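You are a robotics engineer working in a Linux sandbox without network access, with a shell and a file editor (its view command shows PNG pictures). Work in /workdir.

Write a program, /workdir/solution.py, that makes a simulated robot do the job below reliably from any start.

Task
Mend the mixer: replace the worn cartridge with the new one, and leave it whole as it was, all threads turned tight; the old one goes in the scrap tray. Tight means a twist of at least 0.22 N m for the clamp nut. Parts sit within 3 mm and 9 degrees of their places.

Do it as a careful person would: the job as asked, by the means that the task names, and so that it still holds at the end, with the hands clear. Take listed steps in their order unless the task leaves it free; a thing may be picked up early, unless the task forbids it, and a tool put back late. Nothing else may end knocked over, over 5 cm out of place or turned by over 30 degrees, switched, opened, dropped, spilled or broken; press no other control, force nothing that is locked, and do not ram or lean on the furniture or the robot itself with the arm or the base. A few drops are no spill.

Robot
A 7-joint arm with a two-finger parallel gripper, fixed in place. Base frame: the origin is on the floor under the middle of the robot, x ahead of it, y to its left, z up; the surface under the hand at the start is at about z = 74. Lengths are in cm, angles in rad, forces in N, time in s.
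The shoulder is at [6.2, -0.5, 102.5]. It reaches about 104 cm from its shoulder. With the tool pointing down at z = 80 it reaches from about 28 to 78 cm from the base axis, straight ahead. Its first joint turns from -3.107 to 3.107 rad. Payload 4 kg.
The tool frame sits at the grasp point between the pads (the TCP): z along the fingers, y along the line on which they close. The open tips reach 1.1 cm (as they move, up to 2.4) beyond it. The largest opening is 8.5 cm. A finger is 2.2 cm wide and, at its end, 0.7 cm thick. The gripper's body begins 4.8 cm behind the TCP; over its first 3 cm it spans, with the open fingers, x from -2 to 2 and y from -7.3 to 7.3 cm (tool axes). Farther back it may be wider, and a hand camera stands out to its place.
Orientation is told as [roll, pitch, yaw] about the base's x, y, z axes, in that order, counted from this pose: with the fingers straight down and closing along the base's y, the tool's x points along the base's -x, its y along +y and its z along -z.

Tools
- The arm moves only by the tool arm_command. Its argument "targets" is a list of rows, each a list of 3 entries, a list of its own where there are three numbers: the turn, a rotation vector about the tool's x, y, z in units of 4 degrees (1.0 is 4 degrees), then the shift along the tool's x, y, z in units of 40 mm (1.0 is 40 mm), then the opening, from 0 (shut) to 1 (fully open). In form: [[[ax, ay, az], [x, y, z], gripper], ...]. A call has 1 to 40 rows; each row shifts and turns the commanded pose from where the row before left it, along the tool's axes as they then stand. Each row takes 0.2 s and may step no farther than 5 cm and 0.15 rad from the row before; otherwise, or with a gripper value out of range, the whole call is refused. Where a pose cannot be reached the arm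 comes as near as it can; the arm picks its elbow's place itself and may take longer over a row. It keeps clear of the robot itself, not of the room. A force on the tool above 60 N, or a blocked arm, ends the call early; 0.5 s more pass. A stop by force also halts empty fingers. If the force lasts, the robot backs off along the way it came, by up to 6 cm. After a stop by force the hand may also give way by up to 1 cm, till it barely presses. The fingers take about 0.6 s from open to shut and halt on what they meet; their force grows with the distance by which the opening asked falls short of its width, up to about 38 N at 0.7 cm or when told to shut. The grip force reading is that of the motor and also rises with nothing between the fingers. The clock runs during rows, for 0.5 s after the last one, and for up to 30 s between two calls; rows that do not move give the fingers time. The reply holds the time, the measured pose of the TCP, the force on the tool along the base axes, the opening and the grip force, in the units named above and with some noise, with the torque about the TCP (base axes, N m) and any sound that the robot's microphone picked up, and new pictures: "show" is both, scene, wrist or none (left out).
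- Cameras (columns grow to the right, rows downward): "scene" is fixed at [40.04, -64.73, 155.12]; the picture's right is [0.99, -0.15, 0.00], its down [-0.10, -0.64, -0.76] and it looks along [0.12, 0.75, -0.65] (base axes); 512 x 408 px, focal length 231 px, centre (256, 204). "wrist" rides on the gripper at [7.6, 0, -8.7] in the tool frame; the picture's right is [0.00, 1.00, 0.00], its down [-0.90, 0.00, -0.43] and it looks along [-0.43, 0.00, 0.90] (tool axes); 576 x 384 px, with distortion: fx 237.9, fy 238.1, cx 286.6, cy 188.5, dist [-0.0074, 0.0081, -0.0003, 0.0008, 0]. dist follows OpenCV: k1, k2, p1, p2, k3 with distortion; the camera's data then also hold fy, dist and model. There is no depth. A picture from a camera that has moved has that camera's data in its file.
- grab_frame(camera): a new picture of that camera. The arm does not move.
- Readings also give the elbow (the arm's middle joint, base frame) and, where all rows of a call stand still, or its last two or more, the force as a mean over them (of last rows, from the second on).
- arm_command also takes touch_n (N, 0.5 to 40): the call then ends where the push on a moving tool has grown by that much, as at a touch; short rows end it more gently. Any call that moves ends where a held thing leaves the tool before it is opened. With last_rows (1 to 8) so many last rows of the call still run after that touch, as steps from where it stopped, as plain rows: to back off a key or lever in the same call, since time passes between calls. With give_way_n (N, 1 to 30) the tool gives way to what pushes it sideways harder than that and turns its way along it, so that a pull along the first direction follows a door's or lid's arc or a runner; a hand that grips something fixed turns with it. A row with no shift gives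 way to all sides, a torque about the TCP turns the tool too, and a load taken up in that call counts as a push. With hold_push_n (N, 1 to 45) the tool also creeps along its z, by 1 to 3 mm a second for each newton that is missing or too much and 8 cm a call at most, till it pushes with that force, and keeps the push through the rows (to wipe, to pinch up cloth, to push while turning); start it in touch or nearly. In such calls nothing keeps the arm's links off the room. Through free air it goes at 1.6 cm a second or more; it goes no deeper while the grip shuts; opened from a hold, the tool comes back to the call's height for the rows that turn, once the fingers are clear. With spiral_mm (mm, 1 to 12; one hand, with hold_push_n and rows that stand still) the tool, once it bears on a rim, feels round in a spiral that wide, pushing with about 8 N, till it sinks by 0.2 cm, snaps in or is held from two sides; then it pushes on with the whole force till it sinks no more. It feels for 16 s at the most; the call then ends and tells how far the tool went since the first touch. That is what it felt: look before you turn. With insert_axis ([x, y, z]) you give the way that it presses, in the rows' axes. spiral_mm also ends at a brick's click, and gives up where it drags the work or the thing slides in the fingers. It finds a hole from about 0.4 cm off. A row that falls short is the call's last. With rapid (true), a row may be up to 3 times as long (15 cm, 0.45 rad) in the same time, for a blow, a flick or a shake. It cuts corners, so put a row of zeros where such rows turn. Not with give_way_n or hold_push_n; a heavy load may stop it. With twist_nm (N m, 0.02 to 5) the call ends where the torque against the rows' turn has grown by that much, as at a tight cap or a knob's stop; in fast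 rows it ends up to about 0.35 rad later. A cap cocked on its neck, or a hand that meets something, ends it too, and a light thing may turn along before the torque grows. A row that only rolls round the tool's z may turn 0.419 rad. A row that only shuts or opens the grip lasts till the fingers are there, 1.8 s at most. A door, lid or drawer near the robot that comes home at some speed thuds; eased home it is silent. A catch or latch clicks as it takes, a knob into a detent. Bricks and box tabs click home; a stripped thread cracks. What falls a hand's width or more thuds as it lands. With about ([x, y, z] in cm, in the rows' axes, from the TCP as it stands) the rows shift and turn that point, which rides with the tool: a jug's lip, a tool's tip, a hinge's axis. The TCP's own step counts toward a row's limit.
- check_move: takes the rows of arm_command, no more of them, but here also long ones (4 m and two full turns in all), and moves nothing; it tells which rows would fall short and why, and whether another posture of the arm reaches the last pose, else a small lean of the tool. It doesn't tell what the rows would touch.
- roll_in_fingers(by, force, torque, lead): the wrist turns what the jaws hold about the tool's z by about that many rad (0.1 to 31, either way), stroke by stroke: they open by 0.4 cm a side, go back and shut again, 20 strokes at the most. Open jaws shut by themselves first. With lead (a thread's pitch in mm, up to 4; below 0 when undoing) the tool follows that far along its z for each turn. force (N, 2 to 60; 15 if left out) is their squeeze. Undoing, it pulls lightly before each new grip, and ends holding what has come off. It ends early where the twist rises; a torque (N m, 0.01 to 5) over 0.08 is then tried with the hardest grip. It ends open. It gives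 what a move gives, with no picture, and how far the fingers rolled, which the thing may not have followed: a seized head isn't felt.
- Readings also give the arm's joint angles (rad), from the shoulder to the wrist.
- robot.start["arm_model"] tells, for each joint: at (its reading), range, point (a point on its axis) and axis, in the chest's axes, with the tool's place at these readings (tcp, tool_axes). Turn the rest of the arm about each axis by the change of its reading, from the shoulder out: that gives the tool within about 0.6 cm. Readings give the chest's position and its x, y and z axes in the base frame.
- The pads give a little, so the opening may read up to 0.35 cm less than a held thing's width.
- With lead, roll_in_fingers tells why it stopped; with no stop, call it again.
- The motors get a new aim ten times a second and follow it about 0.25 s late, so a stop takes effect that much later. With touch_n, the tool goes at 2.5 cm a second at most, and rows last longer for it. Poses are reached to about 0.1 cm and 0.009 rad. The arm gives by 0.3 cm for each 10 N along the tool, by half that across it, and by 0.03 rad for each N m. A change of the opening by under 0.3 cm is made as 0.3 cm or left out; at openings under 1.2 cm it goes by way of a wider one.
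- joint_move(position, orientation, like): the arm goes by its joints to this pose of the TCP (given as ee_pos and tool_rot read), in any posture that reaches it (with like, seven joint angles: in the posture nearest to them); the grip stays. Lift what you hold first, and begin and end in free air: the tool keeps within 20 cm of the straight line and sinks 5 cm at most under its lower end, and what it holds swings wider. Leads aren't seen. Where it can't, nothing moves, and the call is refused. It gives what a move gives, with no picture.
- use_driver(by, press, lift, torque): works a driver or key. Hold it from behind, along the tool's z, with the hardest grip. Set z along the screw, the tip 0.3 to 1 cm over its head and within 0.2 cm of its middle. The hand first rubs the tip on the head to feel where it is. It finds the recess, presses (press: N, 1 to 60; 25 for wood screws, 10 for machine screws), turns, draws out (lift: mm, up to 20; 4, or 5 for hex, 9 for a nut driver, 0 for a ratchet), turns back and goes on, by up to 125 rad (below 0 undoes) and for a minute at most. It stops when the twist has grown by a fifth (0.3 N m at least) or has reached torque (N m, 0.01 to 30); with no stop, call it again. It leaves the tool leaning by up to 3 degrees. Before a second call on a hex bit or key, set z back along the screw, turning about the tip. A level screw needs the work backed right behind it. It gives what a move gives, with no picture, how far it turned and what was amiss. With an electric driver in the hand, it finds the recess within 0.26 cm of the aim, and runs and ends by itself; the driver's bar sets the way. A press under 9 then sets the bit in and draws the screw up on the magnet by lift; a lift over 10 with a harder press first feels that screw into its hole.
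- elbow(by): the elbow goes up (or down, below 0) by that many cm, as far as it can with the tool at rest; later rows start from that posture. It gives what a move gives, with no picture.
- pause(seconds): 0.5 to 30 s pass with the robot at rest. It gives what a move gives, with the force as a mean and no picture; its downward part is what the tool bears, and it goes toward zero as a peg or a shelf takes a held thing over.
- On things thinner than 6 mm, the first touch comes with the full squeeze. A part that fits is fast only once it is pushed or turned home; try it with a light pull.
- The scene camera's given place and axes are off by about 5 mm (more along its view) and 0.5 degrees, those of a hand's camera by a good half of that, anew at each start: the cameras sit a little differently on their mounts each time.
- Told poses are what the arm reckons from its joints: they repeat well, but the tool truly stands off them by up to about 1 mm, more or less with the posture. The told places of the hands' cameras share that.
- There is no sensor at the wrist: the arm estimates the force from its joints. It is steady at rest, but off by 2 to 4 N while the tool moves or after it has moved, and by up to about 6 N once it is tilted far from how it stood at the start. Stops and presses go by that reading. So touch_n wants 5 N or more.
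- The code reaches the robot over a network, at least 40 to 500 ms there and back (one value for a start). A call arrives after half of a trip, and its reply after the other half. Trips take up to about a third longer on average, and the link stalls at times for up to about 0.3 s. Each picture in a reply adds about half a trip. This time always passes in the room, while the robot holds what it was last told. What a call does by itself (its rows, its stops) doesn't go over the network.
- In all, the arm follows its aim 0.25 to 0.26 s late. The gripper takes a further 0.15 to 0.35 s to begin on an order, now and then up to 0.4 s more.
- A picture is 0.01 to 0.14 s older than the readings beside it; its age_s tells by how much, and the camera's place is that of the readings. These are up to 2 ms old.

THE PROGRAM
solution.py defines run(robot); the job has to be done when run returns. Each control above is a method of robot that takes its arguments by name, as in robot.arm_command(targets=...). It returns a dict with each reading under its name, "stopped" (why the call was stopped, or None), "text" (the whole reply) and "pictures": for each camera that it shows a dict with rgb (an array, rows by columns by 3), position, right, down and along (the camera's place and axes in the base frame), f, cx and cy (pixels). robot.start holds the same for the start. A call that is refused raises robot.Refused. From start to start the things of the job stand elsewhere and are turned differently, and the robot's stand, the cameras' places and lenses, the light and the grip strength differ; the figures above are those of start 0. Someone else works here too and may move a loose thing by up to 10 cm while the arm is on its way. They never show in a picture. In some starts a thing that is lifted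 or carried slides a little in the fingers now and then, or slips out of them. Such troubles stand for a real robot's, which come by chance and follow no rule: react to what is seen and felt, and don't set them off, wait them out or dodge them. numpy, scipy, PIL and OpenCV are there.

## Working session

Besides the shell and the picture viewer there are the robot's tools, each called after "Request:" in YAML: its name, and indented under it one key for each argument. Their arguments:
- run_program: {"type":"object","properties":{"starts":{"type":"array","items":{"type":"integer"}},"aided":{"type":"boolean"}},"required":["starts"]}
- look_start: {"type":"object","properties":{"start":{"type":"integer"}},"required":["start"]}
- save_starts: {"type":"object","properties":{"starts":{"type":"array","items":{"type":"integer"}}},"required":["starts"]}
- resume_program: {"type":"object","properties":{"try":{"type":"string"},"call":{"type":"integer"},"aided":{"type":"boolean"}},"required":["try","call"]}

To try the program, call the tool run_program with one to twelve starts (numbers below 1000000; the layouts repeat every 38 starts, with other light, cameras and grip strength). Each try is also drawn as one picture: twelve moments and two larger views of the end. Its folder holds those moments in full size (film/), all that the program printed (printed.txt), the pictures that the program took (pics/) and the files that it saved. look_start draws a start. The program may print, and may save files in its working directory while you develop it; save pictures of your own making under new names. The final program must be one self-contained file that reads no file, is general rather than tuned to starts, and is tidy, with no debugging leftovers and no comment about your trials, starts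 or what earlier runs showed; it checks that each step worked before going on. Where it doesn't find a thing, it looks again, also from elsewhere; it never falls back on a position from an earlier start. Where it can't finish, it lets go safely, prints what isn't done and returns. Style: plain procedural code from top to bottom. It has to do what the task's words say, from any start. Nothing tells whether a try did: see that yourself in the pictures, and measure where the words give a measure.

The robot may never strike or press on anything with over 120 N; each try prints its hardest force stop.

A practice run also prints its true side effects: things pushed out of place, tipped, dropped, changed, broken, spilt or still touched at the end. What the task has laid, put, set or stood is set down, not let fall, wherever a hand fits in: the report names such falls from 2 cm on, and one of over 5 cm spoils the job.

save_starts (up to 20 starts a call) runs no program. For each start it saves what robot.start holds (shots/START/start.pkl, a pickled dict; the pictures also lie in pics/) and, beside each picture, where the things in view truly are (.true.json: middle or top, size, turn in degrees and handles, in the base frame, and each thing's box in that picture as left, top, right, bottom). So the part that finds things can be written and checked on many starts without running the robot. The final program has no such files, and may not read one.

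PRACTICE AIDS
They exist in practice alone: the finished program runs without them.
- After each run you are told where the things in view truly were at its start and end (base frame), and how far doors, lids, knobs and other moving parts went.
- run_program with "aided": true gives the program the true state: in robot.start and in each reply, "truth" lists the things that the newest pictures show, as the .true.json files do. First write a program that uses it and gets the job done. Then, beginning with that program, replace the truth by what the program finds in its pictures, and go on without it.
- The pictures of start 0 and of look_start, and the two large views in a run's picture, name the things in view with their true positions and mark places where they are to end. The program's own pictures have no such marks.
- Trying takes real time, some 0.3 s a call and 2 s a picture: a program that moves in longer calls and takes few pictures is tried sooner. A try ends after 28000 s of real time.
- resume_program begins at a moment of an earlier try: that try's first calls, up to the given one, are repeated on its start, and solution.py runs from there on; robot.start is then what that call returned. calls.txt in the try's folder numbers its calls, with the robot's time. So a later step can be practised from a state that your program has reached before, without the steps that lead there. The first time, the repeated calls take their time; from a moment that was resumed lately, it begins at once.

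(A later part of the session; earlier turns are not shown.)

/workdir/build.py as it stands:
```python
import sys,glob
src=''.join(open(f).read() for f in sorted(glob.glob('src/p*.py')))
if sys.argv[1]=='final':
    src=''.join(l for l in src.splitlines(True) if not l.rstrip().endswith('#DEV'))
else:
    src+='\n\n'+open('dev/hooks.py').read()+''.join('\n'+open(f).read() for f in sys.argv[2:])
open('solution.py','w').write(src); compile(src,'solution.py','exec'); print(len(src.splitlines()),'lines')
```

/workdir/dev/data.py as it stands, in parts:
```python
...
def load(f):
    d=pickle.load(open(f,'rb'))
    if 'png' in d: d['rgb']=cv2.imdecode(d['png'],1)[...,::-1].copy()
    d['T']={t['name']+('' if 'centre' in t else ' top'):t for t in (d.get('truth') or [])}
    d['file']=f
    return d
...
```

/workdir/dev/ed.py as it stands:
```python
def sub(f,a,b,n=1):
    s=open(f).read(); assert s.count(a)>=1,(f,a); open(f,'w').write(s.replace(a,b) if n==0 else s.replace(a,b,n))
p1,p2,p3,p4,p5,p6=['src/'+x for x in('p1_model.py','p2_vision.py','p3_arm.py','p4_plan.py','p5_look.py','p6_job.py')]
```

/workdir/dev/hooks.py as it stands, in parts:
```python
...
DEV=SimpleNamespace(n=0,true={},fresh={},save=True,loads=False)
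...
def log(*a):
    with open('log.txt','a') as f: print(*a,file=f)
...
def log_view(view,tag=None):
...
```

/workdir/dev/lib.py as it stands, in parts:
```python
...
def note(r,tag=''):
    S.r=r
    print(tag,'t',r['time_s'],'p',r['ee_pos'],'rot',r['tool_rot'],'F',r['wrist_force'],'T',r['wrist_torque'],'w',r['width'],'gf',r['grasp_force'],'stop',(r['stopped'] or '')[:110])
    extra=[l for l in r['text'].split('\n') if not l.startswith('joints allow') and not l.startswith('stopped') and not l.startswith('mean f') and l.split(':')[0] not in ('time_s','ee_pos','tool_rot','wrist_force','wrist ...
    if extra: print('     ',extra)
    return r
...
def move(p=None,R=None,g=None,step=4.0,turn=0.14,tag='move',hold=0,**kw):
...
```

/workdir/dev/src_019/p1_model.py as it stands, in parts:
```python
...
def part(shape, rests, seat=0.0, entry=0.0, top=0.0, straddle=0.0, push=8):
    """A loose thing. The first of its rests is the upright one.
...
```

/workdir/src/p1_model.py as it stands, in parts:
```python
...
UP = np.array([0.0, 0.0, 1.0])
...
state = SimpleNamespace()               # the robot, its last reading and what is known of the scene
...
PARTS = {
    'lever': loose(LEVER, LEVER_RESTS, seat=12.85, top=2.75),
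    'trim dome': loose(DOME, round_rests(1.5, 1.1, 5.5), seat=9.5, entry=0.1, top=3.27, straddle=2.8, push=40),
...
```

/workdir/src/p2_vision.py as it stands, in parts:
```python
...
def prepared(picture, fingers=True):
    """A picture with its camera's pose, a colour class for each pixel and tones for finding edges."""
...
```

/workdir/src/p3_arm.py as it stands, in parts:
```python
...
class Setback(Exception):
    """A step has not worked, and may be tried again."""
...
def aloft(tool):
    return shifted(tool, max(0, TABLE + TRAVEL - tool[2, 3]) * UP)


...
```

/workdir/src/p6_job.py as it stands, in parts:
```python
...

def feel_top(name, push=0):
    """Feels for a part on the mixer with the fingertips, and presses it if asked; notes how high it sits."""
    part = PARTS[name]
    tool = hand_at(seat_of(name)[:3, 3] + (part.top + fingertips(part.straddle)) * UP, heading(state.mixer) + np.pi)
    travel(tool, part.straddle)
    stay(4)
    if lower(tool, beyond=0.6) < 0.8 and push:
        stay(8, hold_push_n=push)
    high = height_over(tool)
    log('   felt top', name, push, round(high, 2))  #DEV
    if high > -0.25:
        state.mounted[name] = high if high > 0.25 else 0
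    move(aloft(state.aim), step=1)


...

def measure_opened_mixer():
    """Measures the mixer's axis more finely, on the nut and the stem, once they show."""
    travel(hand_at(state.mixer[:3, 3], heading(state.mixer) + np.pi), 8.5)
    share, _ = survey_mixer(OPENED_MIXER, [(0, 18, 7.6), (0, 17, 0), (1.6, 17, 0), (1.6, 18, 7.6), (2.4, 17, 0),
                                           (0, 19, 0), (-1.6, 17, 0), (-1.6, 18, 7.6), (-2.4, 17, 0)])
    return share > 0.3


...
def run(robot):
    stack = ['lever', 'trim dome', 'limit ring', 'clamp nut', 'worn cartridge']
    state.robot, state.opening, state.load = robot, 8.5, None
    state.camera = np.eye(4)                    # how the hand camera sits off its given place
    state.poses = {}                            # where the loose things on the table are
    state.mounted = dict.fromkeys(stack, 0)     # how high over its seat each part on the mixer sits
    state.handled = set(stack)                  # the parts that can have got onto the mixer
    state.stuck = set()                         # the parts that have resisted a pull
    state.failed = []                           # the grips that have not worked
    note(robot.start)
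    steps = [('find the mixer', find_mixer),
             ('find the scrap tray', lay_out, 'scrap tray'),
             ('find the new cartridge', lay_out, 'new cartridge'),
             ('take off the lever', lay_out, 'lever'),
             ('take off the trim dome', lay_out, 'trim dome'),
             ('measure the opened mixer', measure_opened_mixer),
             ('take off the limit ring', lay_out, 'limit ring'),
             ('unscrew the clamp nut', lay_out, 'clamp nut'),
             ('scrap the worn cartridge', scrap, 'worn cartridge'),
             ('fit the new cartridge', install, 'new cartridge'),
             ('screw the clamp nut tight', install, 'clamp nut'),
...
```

```bash
cd /workdir && cat > dev/felt.py <<'EOF'
import glob,re,numpy as np
nom={'cart':91.15,'nut':87.575,'ring':74+11.3+.95+2.3325,'dome':74+9.5+3.27+2.33,'lever':74+12.85+2.75+2.4}
rows=[]
for f in sorted(glob.glob('runs/*/log.txt')):
    L=open(f).read().split('\n'); out={}
    for i,l in enumerate(L):
        if 'lower<feel_top' in l and 'stopped' in l and 'feel_top<mount' in L[i+1]:
            z=[float(re.search(r' p \[[^,]*, [^,]*, ([^\]]*)\]',x).group(1)) for x in (l,L[i+1])]
            x=re.search(r' p \[([^,]*), ([^,]*),',l); r=np.hypot(float(x.group(1))-6.2,float(x.group(2)))
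            w=float(re.search(r' w ([\d.]*)',l).group(1))
            if w<1: k='cart' if 'nut' not in out else 'lever'
            else: k=min(('nut','ring','dome'),key=lambda k:abs(nom[k]+.1-z[1]))
            out.setdefault(k,(z[0]-nom[k],z[1]-nom[k]))
    if out:
        print(f[5:-8],'%.0f'%r,' '.join('%s %.2f/%.2f'%(k,*v) for k,v in out.items()))
        if len(out)==5: rows.append([out[k][1] for k in nom])
rows=np.array(rows); print(np.median(rows,0),rows.std(0)); d=rows-rows[:,1:2]; print(np.median(d,0),d.std(0),d.min(0),d.max(0))
EOF
python dev/felt.py | tail -90
```

```text
021_start17 62 cart 0.04/0.02 nut 0.08/0.08 ring 0.08/0.07 dome 0.24/0.13 lever 0.08/0.08
021_start18 56 cart -0.01/-0.03 nut 0.05/0.05 ring 0.07/0.05 dome 0.21/0.06 lever 0.05/0.05
021_start19 61 cart 0.00/-0.02 nut 0.05/0.05 ring 0.05/0.03 dome 0.21/0.09 lever 0.08/0.07
021_start23 67 cart 0.03/0.02 nut 0.06/0.05 ring 0.07/0.04 dome 0.24/0.08 lever 0.08/0.08
021_start24 61 cart 0.02/0.00 nut 0.08/0.08 ring 0.08/0.06 dome 0.23/0.08
021_start28 61 cart 0.03/0.02
021_start29 61 cart 0.06/0.04 nut 0.11/0.11 ring 0.13/0.11 dome 0.26/0.14 lever 0.10/0.09
021_start31 58 cart 0.02/0.00 nut 0.06/0.05 ring 0.11/0.06 dome 0.24/0.12 lever 0.09/0.08
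021_start9 56 cart -0.01/-0.02 nut 0.05/0.05 ring 0.09/0.04 dome 0.21/0.03 lever 0.04/0.04
025_start0 63 cart 0.00/-0.02 nut 0.02/0.02 ring 0.03/0.03 lever 0.04/0.04
025_start16 64 cart 0.03/0.01 nut 0.05/0.03 ring 0.07/0.06 dome 0.22/0.10 lever 0.07/0.07
025_start22 69 cart 0.03/0.02 nut 0.06/0.06 ring 0.11/0.07 dome 0.23/0.10 lever 0.07/0.06
025_start25 65 cart 0.03/0.01 nut 0.08/0.08 ring 0.08/0.09 dome 0.25/0.10 lever 0.09/0.08
025_start28 61 cart 0.02/0.01 nut 0.05/0.05 ring 0.12/0.08 dome 0.25/0.02 lever 0.07/0.07
025_start32 56 cart 0.05/0.03 nut 0.08/0.08 ring 0.09/0.08 dome 0.25/0.12 lever 0.07/0.07
025_start34 67 cart 0.07/0.05 nut 0.08/0.08 ring 0.09/0.08 dome 0.23/0.10 lever 0.09/0.08
025_start36 57 cart 0.04/0.03 nut 0.11/0.11 ring 0.11/0.08 dome 0.27/0.13 lever 0.11/0.11
025_start37 62 cart 0.14/0.13 nut 0.16/0.14 ring 0.19/0.18 dome 0.35/0.20 lever 0.20/0.20
025_start4 56 cart 0.03/0.01 nut 0.06/0.06 ring 0.08/0.07
025_start8 69 cart 0.04/0.03 nut 0.08/0.08 ring 0.10/0.09 dome 0.24/0.11 lever 0.10/0.08
028_start10 66 cart 0.05/0.03 nut 0.09/0.08 ring 0.18/0.09 dome 0.27/0.10 lever 0.11/0.11
028_start11 58 cart 0.00/-0.03 nut 0.02/0.02 ring 0.07/0.04 dome 0.21/0.06 lever 0.02/0.02
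028_start13 56 cart -0.02/-0.03 nut 0.02/0.02 ring 0.01/0.04 dome 0.18/0.04 lever 0.03/0.03
028_start14 56 cart 0.03/0.01 nut 0.08/0.08 ring 0.12/0.10 dome 0.27/0.15 lever 0.09/0.08
028_start15 62 cart 0.10/0.08 nut 0.16/0.14 ring 0.13/0.12 dome 0.32/0.17 lever 0.15/0.14
028_start17 61 cart 0.06/0.05 nut 0.08/0.08 ring 0.09/0.09 dome 0.26/0.01 lever 0.08/0.07
028_start20 59 cart 0.08/0.06 nut 0.08/0.08 ring 0.14/0.09 dome 0.26/-0.13 lever 0.11/0.10
028_start24 61 cart 0.03/0.01 nut 0.11/0.09 ring 0.10/0.09 dome 0.25/-0.01 lever 0.05/0.04
028_start4 56 cart 0.03/0.01 nut 0.05/0.05 ring 0.14/0.05 dome 0.24/0.09 lever 0.07/0.06
028_start7 66 cart 0.06/0.05 nut 0.09/0.09 ring 0.14/0.13 dome 0.28/0.14 lever 0.10/0.09
028_start9 56 cart 0.02/0.00 nut 0.06/0.06 ring 0.07/0.03 dome 0.22/0.08 lever 0.03/0.03
029_start1 62 cart 0.01/0.00 nut 0.05/0.05 ring 0.09/0.05 dome 0.20/-0.05 lever 0.14/0.06
029_start19 61 cart 0.00/-0.02 nut 0.03/0.03 ring 0.09/0.05 dome 0.22/0.09 lever 0.06/0.05
029_start21 56 cart -0.05/-0.07 nut 0.02/0.00 ring 0.02/0.01 dome 0.18/0.04 lever 0.01/0.00
029_start23 67 cart 0.03/0.01 nut 0.06/0.05 ring 0.07/0.06 dome 0.22/0.12 lever 0.06/0.05
029_start26 67 cart 0.01/-0.01 nut 0.05/0.05 ring 0.04/0.05 dome 0.22/0.02 lever 0.05/0.04
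029_start27 58 cart 0.03/0.01 nut 0.05/0.05 ring 0.12/0.07 dome 0.26/0.10 lever 0.08/0.08
029_start29 61 cart 0.06/0.04 nut 0.09/0.08 ring 0.11/0.10 dome 0.26/0.13 lever 0.10/0.10
029_start30 56 cart 0.03/0.01 nut 0.05/0.05 ring 0.10/0.09 dome 0.24/0.11 lever 0.06/0.05
029_start31 58 cart 0.05/0.03 nut 0.06/0.05 ring 0.06/0.05 dome 0.24/0.10 lever 0.07/0.06
029_start36 57 cart 0.04/0.02 nut 0.09/0.08 ring 0.09/0.08 dome 0.26/0.13 lever 0.09/0.09
029_start8 69 cart 0.04/0.02 nut 0.06/0.06 ring 0.08/0.07 dome 0.25/0.09 lever 0.08/0.07
030_start18 56 cart 0.02/0.00 nut 0.02/0.02 ring 0.06/0.06 dome 0.22/0.08 lever 0.03/0.03
031_start12 66 cart 0.03/0.01 nut 0.06/0.05 ring 0.10/0.09 dome 0.24/0.11 lever 0.08/0.07
031_start16 64 cart 0.02/-0.01 nut 0.06/0.06 ring 0.04/0.03 dome 0.21/0.10 lever 0.06/0.05
031_start18 56 cart 0.00/-0.03 nut 0.06/0.06 ring 0.08/0.04 dome 0.22/0.08 lever 0.06/0.06
031_start2 62 cart 0.03/0.01 nut 0.06/0.06 ring 0.10/0.06 dome 0.23/0.09 lever 0.07/0.07
031_start33 61 cart 0.00/-0.02 nut 0.05/0.05 ring 0.05/0.02 dome 0.20/0.05 lever 0.05/0.04
031_start5 59 cart 0.08/0.06 nut 0.11/0.11 ring 0.12/0.12 dome 0.26/0.14 lever 0.12/0.12
033_start102 67 cart 0.08/0.06 nut 0.08/0.08 ring 0.14/0.11 dome 0.30/0.02 lever 0.09/0.11
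033_start26 67 cart 0.02/0.01 nut 0.05/0.05 ring 0.02/0.01 dome 0.24/0.10 lever 0.07/0.06
033_start5004 67 cart 0.09/0.07 nut 0.14/0.12 ring 0.14/0.13 dome 0.32/-0.10 lever 0.13/0.12
033_start5007 61 cart 0.02/0.00 nut 0.03/0.03 ring 0.11/0.08 dome 0.25/0.10 lever 0.06/0.06
033_start5008 56 cart 0.05/0.03 nut 0.08/0.08 ring 0.08/0.06 dome 0.24/-0.05 lever 0.07/0.07
033_start64 67 cart 0.02/0.00 nut 0.06/0.06 ring 0.10/0.07 dome 0.25/0.10 lever 0.06/0.06
038_start5042 67 cart 0.28/0.26 nut 0.33/0.31
[0.01   0.065  0.0675 0.1    0.07  ] [0.03315175 0.02939738 0.03284065 0.0629427  0.03250174]
[-0.045   0.      0.0025  0.035   0.005 ] [0.01795162 0.         0.02072133 0.06462086 0.0177123 ] [-0.095   0.     -0.0375 -0.225  -0.055 ] [-0.015   0.      0.0425  0.065   0.055 ]
```

```bash
cd /workdir && sed -n 343,427p runs/036_start5042/calls.txt | awk '{printf "%s %s %s | ", $1,$2,substr($4,1,4)} END{print ""}'; ls runs/036_start5042/pics | tail -50 | tr '\n' ' '
```

```text
343 1660.9 arm_ | 344 1681.0 roll | 345 1753.3 roll | 346 1789.0 roll | 347 1790.2 arm_ | 348 1795.8 arm_ | 349 1801.0 arm_ | 350 1801.3 grab | 351 1802.4 arm_ | 352 1808.6 arm_ | 353 1812.9 arm_ | 354 1814.5 arm_ | 355 1817.0 arm_ | 356 1819.2 arm_ | 357 1820.6 arm_ | 358 1821.0 grab | 359 1824.2 arm_ | 360 1824.5 grab | 361 1828.5 arm_ | 362 1833.5 arm_ | 363 1833.7 grab | 364 1835.9 arm_ | 365 1839.9 arm_ | 366 1842.1 arm_ | 367 1843.7 arm_ | 368 1847.4 paus | 369 1849.2 arm_ | 370 1851.7 arm_ | 371 1853.2 arm_ | 372 1854.8 arm_ | 373 1859.4 arm_ | 374 1861.6 arm_ | 375 1862.5 arm_ | 376 1864.2 arm_ | 377 1866.4 arm_ | 378 1870.4 arm_ | 379 1872.1 arm_ | 380 1873.7 arm_ | 381 1875.3 arm_ | 382 1876.8 arm_ | 383 1878.3 arm_ | 384 1879.9 arm_ | 385 1884.5 arm_ | 386 1886.6 arm_ | 387 1888.1 arm_ | 388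 1890.3 arm_ | 389 1894.2 arm_ | 390 1896.0 arm_ | 391 1897.6 arm_ | 392 1899.2 arm_ | 393 1900.6 arm_ | 394 1902.2 arm_ | 395 1903.8 arm_ | 396 1908.7 arm_ | 397 1910.8 arm_ | 398 1912.3 arm_ | 399 1914.5 arm_ | 400 1918.5 arm_ | 401 1920.2 arm_ | 402 1921.8 arm_ | 403 1923.4 arm_ | 404 1925.1 arm_ | 405 1926.7 arm_ | 406 1928.3 arm_ | 407 1932.9 arm_ | 408 1935.2 arm_ | 409 1936.2 arm_ | 410 1937.8 arm_ | 411 1940.0 arm_ | 412 1944.0 arm_ | 413 1946.2 arm_ | 414 1947.8 arm_ | 415 1949.5 arm_ | 416 1950.9 arm_ | 417 1952.5 arm_ | 418 1954.0 arm_ | 419 1958.6 arm_ | 420 1960.8 arm_ | 421 1962.4 arm_ | 422 1964.6 arm_ | 423 1968.6 arm_ | 424 1970.8 arm_ | 425 1972.4 arm_ | 426 1974.0 arm_ | 427 1976.9 arm_ | 
180_wrist.json 180_wrist.png 183_wrist.json 183_wrist.png 189_wrist.json 189_wrist.png 198_wrist.json 198_wrist.png 200_wrist.json 200_wrist.png 204_wrist.json 204_wrist.png 223_wrist.json 223_wrist.png 225_wrist.json 225_wrist.png 228_wrist.json 228_wrist.png 264_wrist.json 264_wrist.png 272_wrist.json 272_wrist.png 274_wrist.json 274_wrist.png 277_wrist.json 277_wrist.png 311_wrist.json 311_wrist.png 320_wrist.json 320_wrist.png 322_wrist.json 322_wrist.png 325_wrist.json 325_wrist.png 358_wrist.json 358_wrist.png 366_wrist.json 366_wrist.png 368_wrist.json 368_wrist.png 372_wrist.json 372_wrist.png 405_wrist.json 405_wrist.png 413_wrist.json 413_wrist.png 415_wrist.json 415_wrist.png 418_wrist.json 418_wrist.png 
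```

```bash
cd /workdir && for n in "trim dome" "limit ring" "lever"; do echo "== $n"; for f in runs/02[5-9]_*/log.txt runs/03*_*/log.txt; do grep "SIGHT $n" $f | grep "yaw err" | sed 's/.*yaw err \([-0-9.]*\).*/\1/' | sed -n '1p;$p' | tr '\n' '/' ; echo -n " "; done; echo; done; grep -n "#DEV" src/*.py
```

```text
== trim dome
-0.1/-0.1/ 0.2/0.3/ -0.2/0.2/ -0.1/0.3/ -0.2/-0.2/ -0.0/-1.7/ -0.3/-0.3/ 0.0/-0.0/ 0.1/-0.0/ 0.2/-0.0/ -5.4/-4.9/ -0.9/-0.8/ 89.8/-73.1/ -0.3/17.7/ 90.0/55.3/ 0.0/0.1/ 0.1/-0.1/ 7.3/7.2/ 0.2/0.1/ -0.2/-0.0/ 0.0/-0.1/ -0.2/-0.3/ 0.1/-0.2/ 0.4/0.4/ 0.2/0.4/ 0.1/-0.1/ 0.5/0.3/ 21.3/21.3/ 6.0/6.0/ -0.3/0.0/ 0.1/-0.1/ -1.2/-0.6/ 0.1/0.1/ 0.0/-0.1/ -0.0/0.1/ -0.2/6.1/ -0.2/0.1/ -0.0/0.3/ -16.2/-16.4/ 4.1/4.0/ 0.1/0.1/ -1.3/1.1/ -0.1/2.7/ -0.9/0.0/ -0.9/-0.2/ -0.2/-0.1/ -0.0/0.1/ 0.1/-0.4/ -4.8/-5.1/ 0.1/0.0/ 0.1/-4.9/ -0.4/-0.6/ -8.1/-8.1/ 
== limit ring
-0.0/-0.1/ 0.1/0.3/ -1.1/-1.1/ -0.0/0.2/ 0.1/0.1/ -1.3/-1.4/ -0.2/0.0/ 0.1/-0.1/ 0.0/-1.0/ -0.0/-0.0/ 0.1/0.1/ -0.1/-0.2/ -15.9/-89.0/ -0.1/60.9/ 9.0/-165.8/ -14.0/-13.9/ -0.2/-0.0/ 0.2/0.2/ 0.0/0.1/ 0.1/0.0/ 0.1/0.1/ 16.1/16.2/ -0.1/-0.5/ -0.2/-0.2/ -0.0/0.1/ -0.2/-0.0/ -0.2/0.0/ -0.2/-0.0/ 0.0/0.0/ -0.1/-0.1/ -0.2/-0.1/ 0.1/0.4/ 0.2/-0.1/ -17.3/-17.3/ 0.3/0.2/ 0.0/-0.1/ 0.0/-0.1/ -0.9/-0.8/ -0.3/-0.1/ 0.0/0.1/ 0.2/15.0/ 0.0/1.3/ -0.1/0.3/ 1.0/4.9/ 0.2/-20.3/ -0.1/-0.1/ 15.2/15.3/ -0.1/-0.1/ -0.1/0.0/ 0.3/-0.2/ 0.0/0.1/ -0.3/-8.3/ -9.1/-9.1/ 
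== lever
0.1/0.4/ 0.3/0.4/ 0.2/0.2/ 1.0/1.3/ 0.7/0.7/ 0.6/0.5/ 0.6/0.5/ 0.6/0.1/ 0.3/-0.3/ 0.9/0.6/ 1.1/1.1/ 0.9/0.5/ 0.7/-89.7/ 0.1/179.9/ 0.5/180.0/ 0.5/0.2/ 1.0/1.2/ 0.9/1.0/ 1.0/0.7/ 0.5/0.8/ 1.2/0.9/ 0.2/0.9/ 1.3/1.2/ 0.1/0.1/ 0.9/0.8/ 0.5/0.8/ 0.6/0.7/ 0.7/1.1/ 0.8/0.8/ 0.8/1.2/ 1.2/1.1/ 0.6/0.7/ 0.6/-0.7/ 0.5/0.9/ 1.2/1.2/ 0.8/0.7/ 0.5/0.8/ 0.2/0.7/ 0.8/0.7/ 0.5/0.3/ 1.2/-1.7/ 1.0/-1.0/ 0.5/0.4/ 0.1/0.5/ 1.0/-0.0/ 0.9/0.9/ 0.9/0.9/ -90.5/0.0/ 1.0/1.2/ 0.2/0.2/ -39.1/0.4/ 0.6/0.8/ -0.1/-0.1/ 
src/p3_arm.py:36:    log_reply(reply)  #DEV
src/p5_look.py:5:    log_view(view)  #DEV
src/p5_look.py:64:        log('   way', np.round(way.up, 1), round(share, 2), round(colour, 2), np.round(pose[:2, 3], 2))  #DEV
src/p5_look.py:107:            log_sight(name, sight)  #DEV
src/p5_look.py:126:    log_mixer(share)  #DEV
src/p5_look.py:147:        log('plate', round(score, 2), np.round(pose[:2, 3], 1))  #DEV
src/p5_look.py:154:                log('mixer', round(score, 2), np.round(pose[:2, 3], 1), round(heading(pose), 2))  #DEV
src/p6_job.py:6:    log_plan(name, tool, pose, choice.goal)  #DEV
src/p6_job.py:11:    log('   hover share', round(share, 2))  #DEV
src/p6_job.py:16:    log_load('picked')  #DEV
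src/p6_job.py:36:    log_load('over goal')  #DEV
src/p6_job.py:38:    log('   put down', load.name, round(high, 2))  #DEV
src/p6_job.py:92:    log_load('taken')  #DEV
src/p6_job.py:108:    log('   felt top', name, push, round(high, 2))  #DEV
src/p6_job.py:119:    log_load('over seat')  #DEV
src/p6_job.py:121:    log('   entry', name, round(high, 2))  #DEV
src/p6_job.py:122:    log_load('touch')  #DEV
src/p6_job.py:125:        log('   after spiral', round(height_over(tool), 2))  #DEV
src/p6_job.py:130:        log('   pushed', round(height_over(tool), 2))  #DEV
src/p6_job.py:176:        log('DRAW', name, coordinates(path[0]), path[-1][:3, 3])  #DEV
src/p6_job.py:185:        log('PUSH', name, coordinates(path[0]), path[-1][:3, 3])  #DEV
src/p6_job.py:240:            log('SETBACK', setback)  #DEV
```

```bash
cd /workdir && ls runs/038_start5042 | head -60 | tr '\n' ' '; python - <<'EOF'
import pickle,glob,cv2,numpy as np
fs=sorted(glob.glob('/workdir/runs/038_start5042/*.pkl'))
for f in fs[:45]:
    d=pickle.load(open(f,'rb'))
    print(f.split('/')[-1],[(t['name'],t.get('yaw')) for t in d['truth'] if t['name'] in('trim dome','limit ring','clamp nut')])
EOF
```

```text
001_find_mixer-persist.pkl 002_find_mixer-persist.pkl 003_find_mixer-persist.pkl 004_survey_mixer-find_mixer.pkl 005_survey_mixer-find_mixer.pkl 006_survey_mixer-find_mixer.pkl 007_survey_mixer-find_mixer.pkl 008_survey_mixer-find_mixer.pkl 009_survey_mixer-find_mixer.pkl 010_look_from-likely_places.pkl 011_look_from-inspect.pkl 012_look_from-inspect.pkl 013_look_from-likely_places.pkl 014_look_from-inspect.pkl 015_look_from-inspect.pkl 016_put_down-park.pkl 017_look_from-inspect.pkl 018_look_from-inspect.pkl 019_put_down-park.pkl 020_look_from-inspect.pkl 021_look_from-inspect.pkl 022_survey_mixer-measure_opened_mixer.pkl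 023_survey_mixer-measure_opened_mixer.pkl 024_survey_mixer-measure_opened_mixer.pkl 025_survey_mixer-measure_opened_mixer.pkl 026_survey_mixer-measure_opened_mixer.pkl 027_survey_mixer-measure_opened_mixer.pkl 028_survey_mixer-measure_opened_mixer.pkl 029_survey_mixer-measure_opened_mixer.pkl 030_survey_mixer-measure_opened_mixer.pkl 031_put_down-park.pkl 032_look_from-inspect.pkl 033_look_from-inspect.pkl 034_put_down-park.pkl 035_look_from-inspect.pkl 036_look_from-inspect.pkl 037_look_from-inspect.pkl 038_look_from-inspect.pkl 039_look_from-inspect.pkl 040_look_from-inspect.pkl 041_look_from-likely_places.pkl 042_look_from-inspect.pkl 043_look_from-inspect.pkl 044_pick_up-scrap.pkl 045_put_down-scrap.pkl 046_look_from-inspect.pkl 047_look_from-inspect.pkl 048_look_from-inspect.pkl 049_look_from-inspect.pkl 050_look_from-inspect.pkl 051_look_from-inspect.pkl 052_pick_up-move_aside.pkl 053_put_down-move_aside.pkl 054_look_from-inspect.pkl 055_look_from-inspect.pkl 056_pick_up-install.pkl 057_put_down-park.pkl 058_look_from-inspect.pkl 059_look_from-inspect.pkl 060_pick_up-install.pkl 001_find_mixer-persist.pkl [('trim dome', -90.0)]
002_find_mixer-persist.pkl [('trim dome', -90.0)]
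003_find_mixer-persist.pkl [('trim dome', -90.0)]
004_survey_mixer-find_mixer.pkl [('trim dome', -90.0)]
005_survey_mixer-find_mixer.pkl [('trim dome', -90.0)]
006_survey_mixer-find_mixer.pkl [('trim dome', -90.0)]
007_survey_mixer-find_mixer.pkl [('trim dome', -90.0)]
008_survey_mixer-find_mixer.pkl [('trim dome', -90.0)]
009_survey_mixer-find_mixer.pkl [('trim dome', -90.0)]
010_look_from-likely_places.pkl [('trim dome', -90.0)]
011_look_from-inspect.pkl [('trim dome', -90.0)]
012_look_from-inspect.pkl [('trim dome', -90.0)]
013_look_from-likely_places.pkl [('trim dome', -90.0)]
014_look_from-inspect.pkl [('trim dome', -90.0)]
015_look_from-inspect.pkl [('trim dome', -90.0)]
016_put_down-park.pkl [('limit ring', -90.0), ('trim dome', -90.0)]
017_look_from-inspect.pkl [('trim dome', -90.0)]
018_look_from-inspect.pkl [('limit ring', -90.0), ('trim dome', -90.0)]
019_put_down-park.pkl [('trim dome', -83.0)]
020_look_from-inspect.pkl [('trim dome', -82.0)]
021_look_from-inspect.pkl [('limit ring', -90.0), ('clamp nut', -90.0), ('trim dome', -82.0)]
022_survey_mixer-measure_opened_mixer.pkl [('limit ring', -90.0), ('clamp nut', -90.0), ('trim dome', -82.0)]
023_survey_mixer-measure_opened_mixer.pkl [('limit ring', -90.0), ('clamp nut', -90.0), ('trim dome', -82.0)]
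024_survey_mixer-measure_opened_mixer.pkl [('limit ring', -90.0), ('clamp nut', -90.0), ('trim dome', -82.0)]
025_survey_mixer-measure_opened_mixer.pkl [('limit ring', -90.0), ('clamp nut', -90.0), ('trim dome', -82.0)]
026_survey_mixer-measure_opened_mixer.pkl [('limit ring', -90.0), ('clamp nut', -90.0), ('trim dome', -82.0)]
027_survey_mixer-measure_opened_mixer.pkl [('limit ring', -90.0), ('clamp nut', -90.0), ('trim dome', -82.0)]
028_survey_mixer-measure_opened_mixer.pkl [('limit ring', -90.0), ('clamp nut', -90.0), ('trim dome', -82.0)]
029_survey_mixer-measure_opened_mixer.pkl [('limit ring', -90.0), ('clamp nut', -90.0), ('trim dome', -82.0)]
030_survey_mixer-measure_opened_mixer.pkl [('limit ring', -90.0), ('clamp nut', -90.0), ('trim dome', -82.0)]
031_put_down-park.pkl [('limit ring', -81.0), ('trim dome', -82.0)]
032_look_from-inspect.pkl [('limit ring', -81.0), ('trim dome', -82.0)]
033_look_from-inspect.pkl [('limit ring', -81.0), ('clamp nut', -90.0), ('trim dome', -82.0)]
034_put_down-park.pkl [('limit ring', -81.0), ('clamp nut', -89.0), ('trim dome', -82.0)]
035_look_from-inspect.pkl [('limit ring', -81.0), ('clamp nut', -89.0), ('trim dome', -82.0)]
036_look_from-inspect.pkl [('limit ring', -81.0), ('clamp nut', -89.0), ('trim dome', -82.0)]
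037_look_from-inspect.pkl [('limit ring', -81.0), ('clamp nut', -89.0), ('trim dome', -82.0)]
038_look_from-inspect.pkl [('clamp nut', -89.0), ('trim dome', -82.0)]
039_look_from-inspect.pkl [('limit ring', -81.0), ('clamp nut', -89.0), ('trim dome', -82.0)]
040_look_from-inspect.pkl [('clamp nut', -89.0), ('trim dome', -82.0)]
041_look_from-likely_places.pkl [('limit ring', -81.0), ('clamp nut', -89.0), ('trim dome', -82.0)]
042_look_from-inspect.pkl [('limit ring', -81.0), ('clamp nut', -89.0), ('trim dome', -82.0)]
043_look_from-inspect.pkl [('limit ring', -81.0), ('clamp nut', -89.0), ('trim dome', -82.0)]
044_pick_up-scrap.pkl [('limit ring', -81.0), ('trim dome', -82.0)]
045_put_down-scrap.pkl [('limit ring', -81.0), ('clamp nut', -89.0), ('trim dome', -82.0)]
```

```bash
cd /workdir && python - <<'EOF'
import pickle,glob,cv2,numpy as np
crops=[]
for name in ('limit ring','trim dome'):
    c=[]
    for f in sorted(glob.glob('/workdir/runs/03[1-8]_*/*pick_up*.pkl')):
        d=pickle.load(open(f,'rb'))
        for t in d['truth'] or []:
            if t['name']==name and 'box' in t:
                l,tp,r,b=t['box']
                if 200<(l+r)/2<380: c.append((r-l,f,t['box']))
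    c.sort(reverse=True); row=[]
    for w,f,(l,t,r,b) in c[:4]:
        im=cv2.imdecode(pickle.load(open(f,'rb'))['png'],1); cx,cy=int((l+r)/2),int((t+b)/2); h=int(w*.6)
        row.append(cv2.resize(im[max(cy-h,0):cy+h,cx-h:cx+h],(300,300),interpolation=cv2.INTER_CUBIC))
    crops.append(np.hstack(row))
cv2.imwrite('/workdir/dev/round_parts.png',np.vstack(crops))
EOF
```

```text
Traceback (most recent call last):
  File "<stdin>", line 15, in <module>
ValueError: need at least one array to concatenate
```

View /workdir/dev/round_parts.png

```text
The path /workdir/dev/round_parts.png does not exist. Please provide a valid path.
```

```bash
cd /workdir && python - <<'EOF'
import pickle,glob
fs=sorted(glob.glob('/workdir/runs/*/*pick_up*.pkl')); print(len(fs), {f.split('/')[3] for f in fs})
d=pickle.load(open(fs[-1],'rb')); print(d['truth'][:2])
EOF
```

```text
619 {'029_start36', '021_start19', '025_start8', '020_start14', '033_start64', '033_start5004', '031_start33', '019_start20', '017_start25', '025_start22', '020_start18', '028_start17', '025_start32', '018_start4', '021_start24', '019_start2', '028_start26', '031_start5', '019_start3', '029_start26', '020_start11', '019_start1', '025_start0', '033_start26', '028_start4', '030_start18', '019_start12', '029_start23', '033_start5007', '018_start5', '031_start16', '021_start29', '021_start18', '020_start16', '018_start1', '027_start34', '028_start15', '018_start6', '019_start35', '028_start14', '020_start10', '020_start7', '021_start9', '025_start28', '033_start5008', '029_start31', '031_start18', '019_start6', '025_start34', '028_start9', '019_start33', '020_start9', '021_start23', '028_start10', '018_start7', '025_start37', '031_start2', '025_start16', '021_start28', '029_start1', '021_start27', '021_start31',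 '025_start4', '017_start0', '025_start36', '031_start12', '029_start27', '028_start13', '029_start30', '028_start11', '020_start13', '029_start29', '028_start7', '020_start17', '021_start17', '029_start21', '019_start5', '025_start25', '027_start25', '027_start32', '020_start15', '018_start2', '029_start8', '033_start102', '018_start9', '020_start22', '028_start24', '018_start3', '019_start21', '038_start5042', '020_start8', '029_start19', '028_start20'}
[{'name': 'new cartridge', 'centre': [72.7, 9.0, 84.9], 'size': [3.5, 3.8, 7.8], 'yaw': -91.0, 'tilt': 0, 'foot_top_z': [81.0, 88.8]}, {'name': 'mixer lever', 'centre': [60.9, 24.1, 75.8], 'size': [4.0, 9.4, 3.5], 'yaw': -90.0, 'tilt': 0, 'foot_top_z': [74.0, 77.5]}]
```

```bash
cd /workdir && python - <<'EOF'
import pickle,glob,cv2,numpy as np
crops=[]
for name,rad in (('limit ring',1.7),('trim dome',2.75)):
    c=[]
    for f in sorted(glob.glob('/workdir/runs/03[1-8]_*/*pick_up*.pkl')):
        d=pickle.load(open(f,'rb'))
        for t in d['truth'] or []:
            if t['name']==name:
                v=np.array(t['centre'])-d['position']; z=v@d['along']; x=d['f']*(v@d['right'])/z+d['cx']; y=d['f']*(v@d['down'])/z+d['cy']
                if 250<x<320 and y>60: c.append((d['f']*rad/z,f,x,y))
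    c.sort(reverse=True); row=[]
    for w,f,x,y in c[:4]:
        im=cv2.imdecode(pickle.load(open(f,'rb'))['png'],1); cx,cy=int(x),int(y); h=int(w*1.5)
        row.append(cv2.resize(im[max(cy-h,0):cy+h,cx-h:cx+h],(300,300),interpolation=cv2.INTER_CUBIC))
    crops.append(np.hstack(row))
cv2.imwrite('/workdir/dev/round_parts.png',np.vstack(crops))
EOF
```

```text
(no output)
```

View /workdir/dev/round_parts.png

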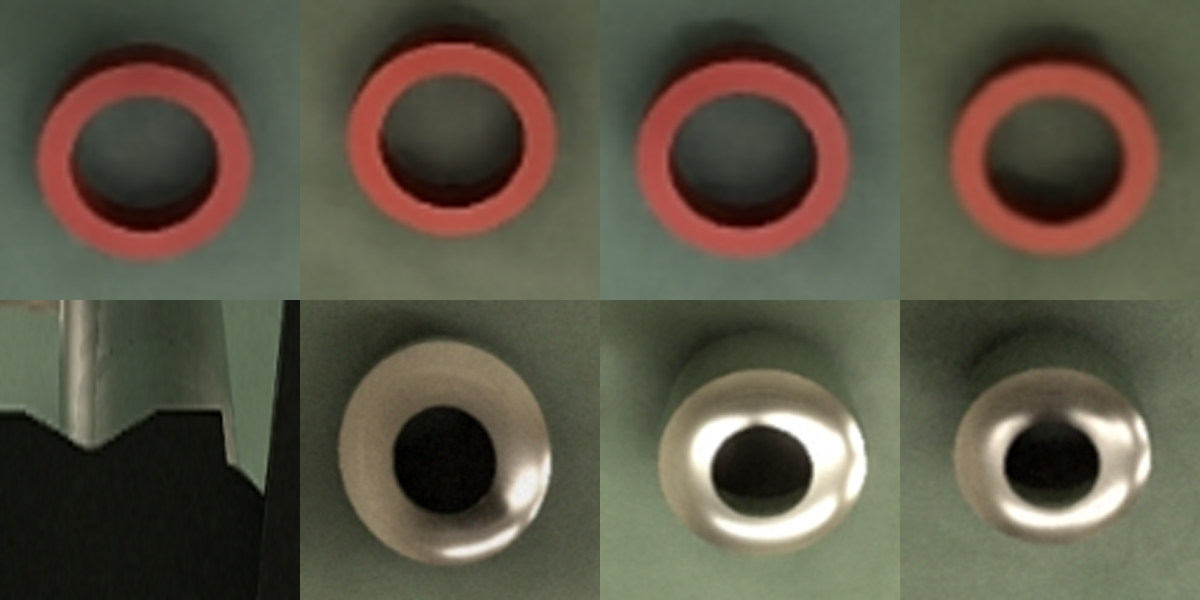

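```bash
cd /workdir && python - <<'EOF'
exec(open('dev/ed.py').read())
print(open(p3).read()[600:1700])
s=open(p6).read(); i=s.index('def feel_top'); print(s[i:i+2600])
EOF
```

```text
aring(tool[:3, 3]) + np.pi + twist
    return np.array([*tool[:3, 3], middle + wrap(yaw - middle), pitch, roll])


def measured():
    return hand_at(state.reading['ee_pos'], *state.reading['tool_rot'][::-1])


def turn_of(pose):
    return Rotation.from_matrix(pose[:3, :3]).as_rotvec()


def note(reply, aim=None):
    """Keeps a reply, and the estimate of the commanded pose, from which the next rows will count."""
    state.reading, state.aim = reply, aim
    if aim is None or reply['stopped'] or norm(reply['ee_pos'] - aim[:3, 3]) > 0.2:
        state.aim = measured()
    else:
        error = inv(aim) @ measured()
        state.aim = aim @ rigid(0.35 * turn_of(error), 0.35 * error[:3, 3])
    log_reply(reply)  #DEV
    return reply['stopped']


def command(steps, aim, **options):
    """Sends steps of the tool, and gives the reason if they were stopped. Notices a load that slips out."""
    rows = [[list(np.degrees(turn_of(step)) / 4), list(step[:3, 3] / 4), state.opening / 8.5] for step in steps]
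    stopped = note(state.robot.arm_command(targets=rows, **options), aim)
    load = 
def feel_top(name, push=0):
    """Feels for a part on the mixer with the fingertips, and presses it if asked; notes how high it sits."""
    part = PARTS[name]
    tool = hand_at(seat_of(name)[:3, 3] + (part.top + fingertips(part.straddle)) * UP, heading(state.mixer) + np.pi)
    travel(tool, part.straddle)
    stay(4)
    if lower(tool, beyond=0.6) < 0.8 and push:
        stay(8, hold_push_n=push)
    high = height_over(tool)
    log('   felt top', name, push, round(high, 2))  #DEV
    if high > -0.25:
        state.mounted[name] = high if high > 0.25 else 0
    move(aloft(state.aim), step=1)


def mount(name):
    """Puts the part that is in the hand into its place in the mixer."""
    part, load = PARTS[name], state.load
    tool = seat_of(name) @ inv(load.held)
    travel(tool)
    log_load('over seat')  #DEV
    high = lower(tool, beyond=0.6)
    log('   entry', name, round(high, 2))  #DEV
    log_load('touch')  #DEV
    if high > part.entry + 0.3:
        stay(10, hold_push_n=10, spiral_mm=4)
        log('   after spiral', round(height_over(tool), 2))  #DEV
    if height_over(tool) > part.entry + 0.3:
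        raise Setback(f'the {name} does not go in')
    if name == 'new cartridge':
        stay(15, hold_push_n=35)
        log('   pushed', round(height_over(tool), 2))  #DEV
    if name == 'clamp nut':
        state.load = None
        stopped, rolled = run_nut(1)
        let_go(load.width)
        if 'torque asked for' not in stopped or rolled < 12:
            raise Setback('the clamp nut has not run down tight')
    let_go(load.width)
    move(aloft(state.aim), step=1)
    feel_top(name, part.push)
    if state.mounted.get(name) != 0:
        raise Setback(f'the {name} does not sit in its place')


# ---------------------------------------------------------------- the job
# Each step gives True when it is done, and may be called again after it has done a part of its work.

def lay_out(name):
    """Has a part lying on the table or in the tray, off the mixer if it is there; gives how it lies."""
    if name in state.handled - {*state.mounted, *state.poses}:
        feel_top(name)                  # a part that is lost may have stayed on the mixer
    if name in state.mounted:
        take_off(name)
        park(in_tray(name, UP) if name == 'worn cartridge' else None)
    sight = find(name)
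    if not sight:
        raise Setback(f'the {name} is not in sight')
    return sight


def move_aside(name, sight):
    """Takes a part to where the hand has room for it, if it can be gripped where it is; tells whether it has."""
    choice = plan_shift(nam
```

```bash
cd /workdir && python - <<'EOF'
exec(open('dev/ed.py').read())
sub(p3,"""    state.reading, state.aim = reply, aim
    if aim is None or reply['stopped'] or norm(reply['ee_pos'] - aim[:3, 3]) > 0.2:""","""    state.reading = dict(reply, ee_pos=reply['ee_pos'] - state.sag * UP)
    if aim is None or reply['stopped'] or norm(state.reading['ee_pos'] - aim[:3, 3]) > 0.2:""")
sub(p1,"seat=12.85, top=2.75)","seat=12.85, top=2.8)")
sub(p6,"and presses it if asked; notes how high it sits.","and presses it if asked; gives how high it sits.")
sub(p6,"""    if high > -0.25:
        state.mounted[name] = high if high > 0.25 else 0
    move(aloft(state.aim), step=1)
""",'''    move(aloft(state.aim), step=1)
    return high


def check_seat(name, push=0):
    """Feels whether a part is on the mixer; if it is, notes how far it is from home."""
    high = feel_top(name, push)
    if high > -0.25:
        state.mounted[name] = high if high > 0.25 else 0
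''')
sub(p6,"    feel_top(name, part.push)\n","    check_seat(name, part.push)\n")
sub(p6,"        feel_top(name)                  # a part","        check_seat(name)                # a part")
sub(p6,"def measure_opened_mixer():",'''def gauge_height():
    """Feels the top of the whole mixer, to learn by how much the heights that the arm tells are off."""
    high = feel_top('lever', push=8)
    if abs(high) > 0.6:
        raise Setback('the top of the mixer is not felt where it is seen')
    state.sag = high
    note(state.robot.pause(seconds=0.5))
    return True


def measure_opened_mixer():''')
sub(p6,"    state.poses = {}  ","    state.sag = 0.0                             # how much lower the tool is than the arm tells\n    state.poses = {}  ")
sub(p6,"""    steps = [('find the mixer', find_mixer),
""","""    steps = [('find the mixer', find_mixer),
             ('gauge its height', gauge_height),
""")
s=open(p4).read()
if not s.endswith('\n\n\n'): open(p4,'w').write(s.rstrip('\n')+'\n\n\n')
print(open(p5).read()[:400])
EOF
diff -r src dev/src_034; python build.py dev
```

```text
# ---------------------------------------------------------------- looking for things

def snap():
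    view = prepared(state.robot.grab_frame(camera='wrist')['pictures']['wrist'])
    log_view(view)  #DEV
    return view


def map_colours(view):
    return sample(view['colours'], project(view, table_grid(state.mixer[:3, 3], MAP_HALF, MAP_CELL)), UNSEEN)


def note_bare(view):
    state.bare |= cv2
diff -r src/p1_model.py dev/src_034/p1_model.py
179c179
<     'lever': loose(LEVER, LEVER_RESTS, seat=12.85, top=2.8),
---
>     'lever': loose(LEVER, LEVER_RESTS, seat=12.85, top=2.75),
diff -r src/p3_arm.py dev/src_034/p3_arm.py
30,31c30,31
<     state.reading = dict(reply, ee_pos=reply['ee_pos'] - state.sag * UP)
<     if aim is None or reply['stopped'] or norm(state.reading['ee_pos'] - aim[:3, 3]) > 0.2:
---
>     state.reading, state.aim = reply, aim
>     if aim is None or reply['stopped'] or norm(reply['ee_pos'] - aim[:3, 3]) > 0.2:
diff -r src/p4_plan.py dev/src_034/p4_plan.py
195,196d194
< 
< 
diff -r src/p6_job.py dev/src_034/p6_job.py
100c100
<     """Feels for a part on the mixer with the fingertips, and presses it if asked; gives how high it sits."""
---
>     """Feels for a part on the mixer with the fingertips, and presses it if asked; notes how high it sits."""
109,115d108
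<     move(aloft(state.aim), step=1)
<     return high
< 
< 
< def check_seat(name, push=0):
<     """Feels whether a part is on the mixer; if it is, notes how far it is from home."""
<     high = feel_top(name, push)
117a111
>     move(aloft(state.aim), step=1)
145c139
<     check_seat(name, part.push)
---
>     feel_top(name, part.push)
156c150
<         check_seat(name)                # a part that is lost may have stayed on the mixer
---
>         feel_top(name)                  # a part that is lost may have stayed on the mixer
228,237d221
< def gauge_height():
<     """Feels the top of the whole mixer, to learn by how much the heights that the arm tells are off."""
<     high = feel_top('lever', push=8)
<     if abs(high) > 0.6:
<         raise Setback('the top of the mixer is not felt where it is seen')
<     state.sag = high
<     note(state.robot.pause(seconds=0.5))
<     return True
< 
< 
272d255
<     state.sag = 0.0                             # how much lower the tool is than the arm tells
280d262
<              ('gauge its height', gauge_height),
1273 lines
```

```bash
cd /workdir && python - <<'EOF'
exec(open('dev/ed.py').read())
sub(p5,"""    view = prepared(state.robot.grab_frame(camera='wrist')['pictures']['wrist'])
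    log_view(view)  #DEV
    return view
""","""    return prepared(state.robot.grab_frame(camera='wrist')['pictures']['wrist'])
""")
EOF
python build.py dev; for s in 5022 5024 5025 5028 5031 5033 5034 5037 5038; do echo "== $s"; cat runs/03[4-7]_start$s/printed.txt; done
```

```text
1271 lines
== 5022
Setback: the clamp nut does not go in.
Setback: the fingers meet something on the way down to the trim dome.
The mixer is mended.
== 5024
Setback: the clamp nut has slipped.
Setback: the trim dome is no longer where it was.
The mixer is mended.
== 5025
Setback: the new cartridge has slipped.
Setback: the fingers meet something on the way down to the lever.
The mixer is mended.
== 5028
Setback: the trim dome meets something on the way down.
Setback: the trim dome has slipped.
Setback: the worn cartridge has not come off.
The mixer is mended.
== 5031
Setback: the trim dome does not sit in its place.
Setback: the trim dome has slipped.
The mixer is mended.
== 5033
Setback: the clamp nut has slipped.
Setback: the limit ring has slipped.
The mixer is mended.
== 5034
Setback: the clamp nut has slipped.
The mixer is mended.
== 5037
Setback: the fingers have missed the limit ring.
The mixer is mended.
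== 5038
Setback: the worn cartridge has not come off.
Setback: the clamp nut has slipped.
Setback: the limit ring has slipped.
Setback: the fingers have missed the trim dome.
Setback: the trim dome does not go in.
The mixer is mended.
```

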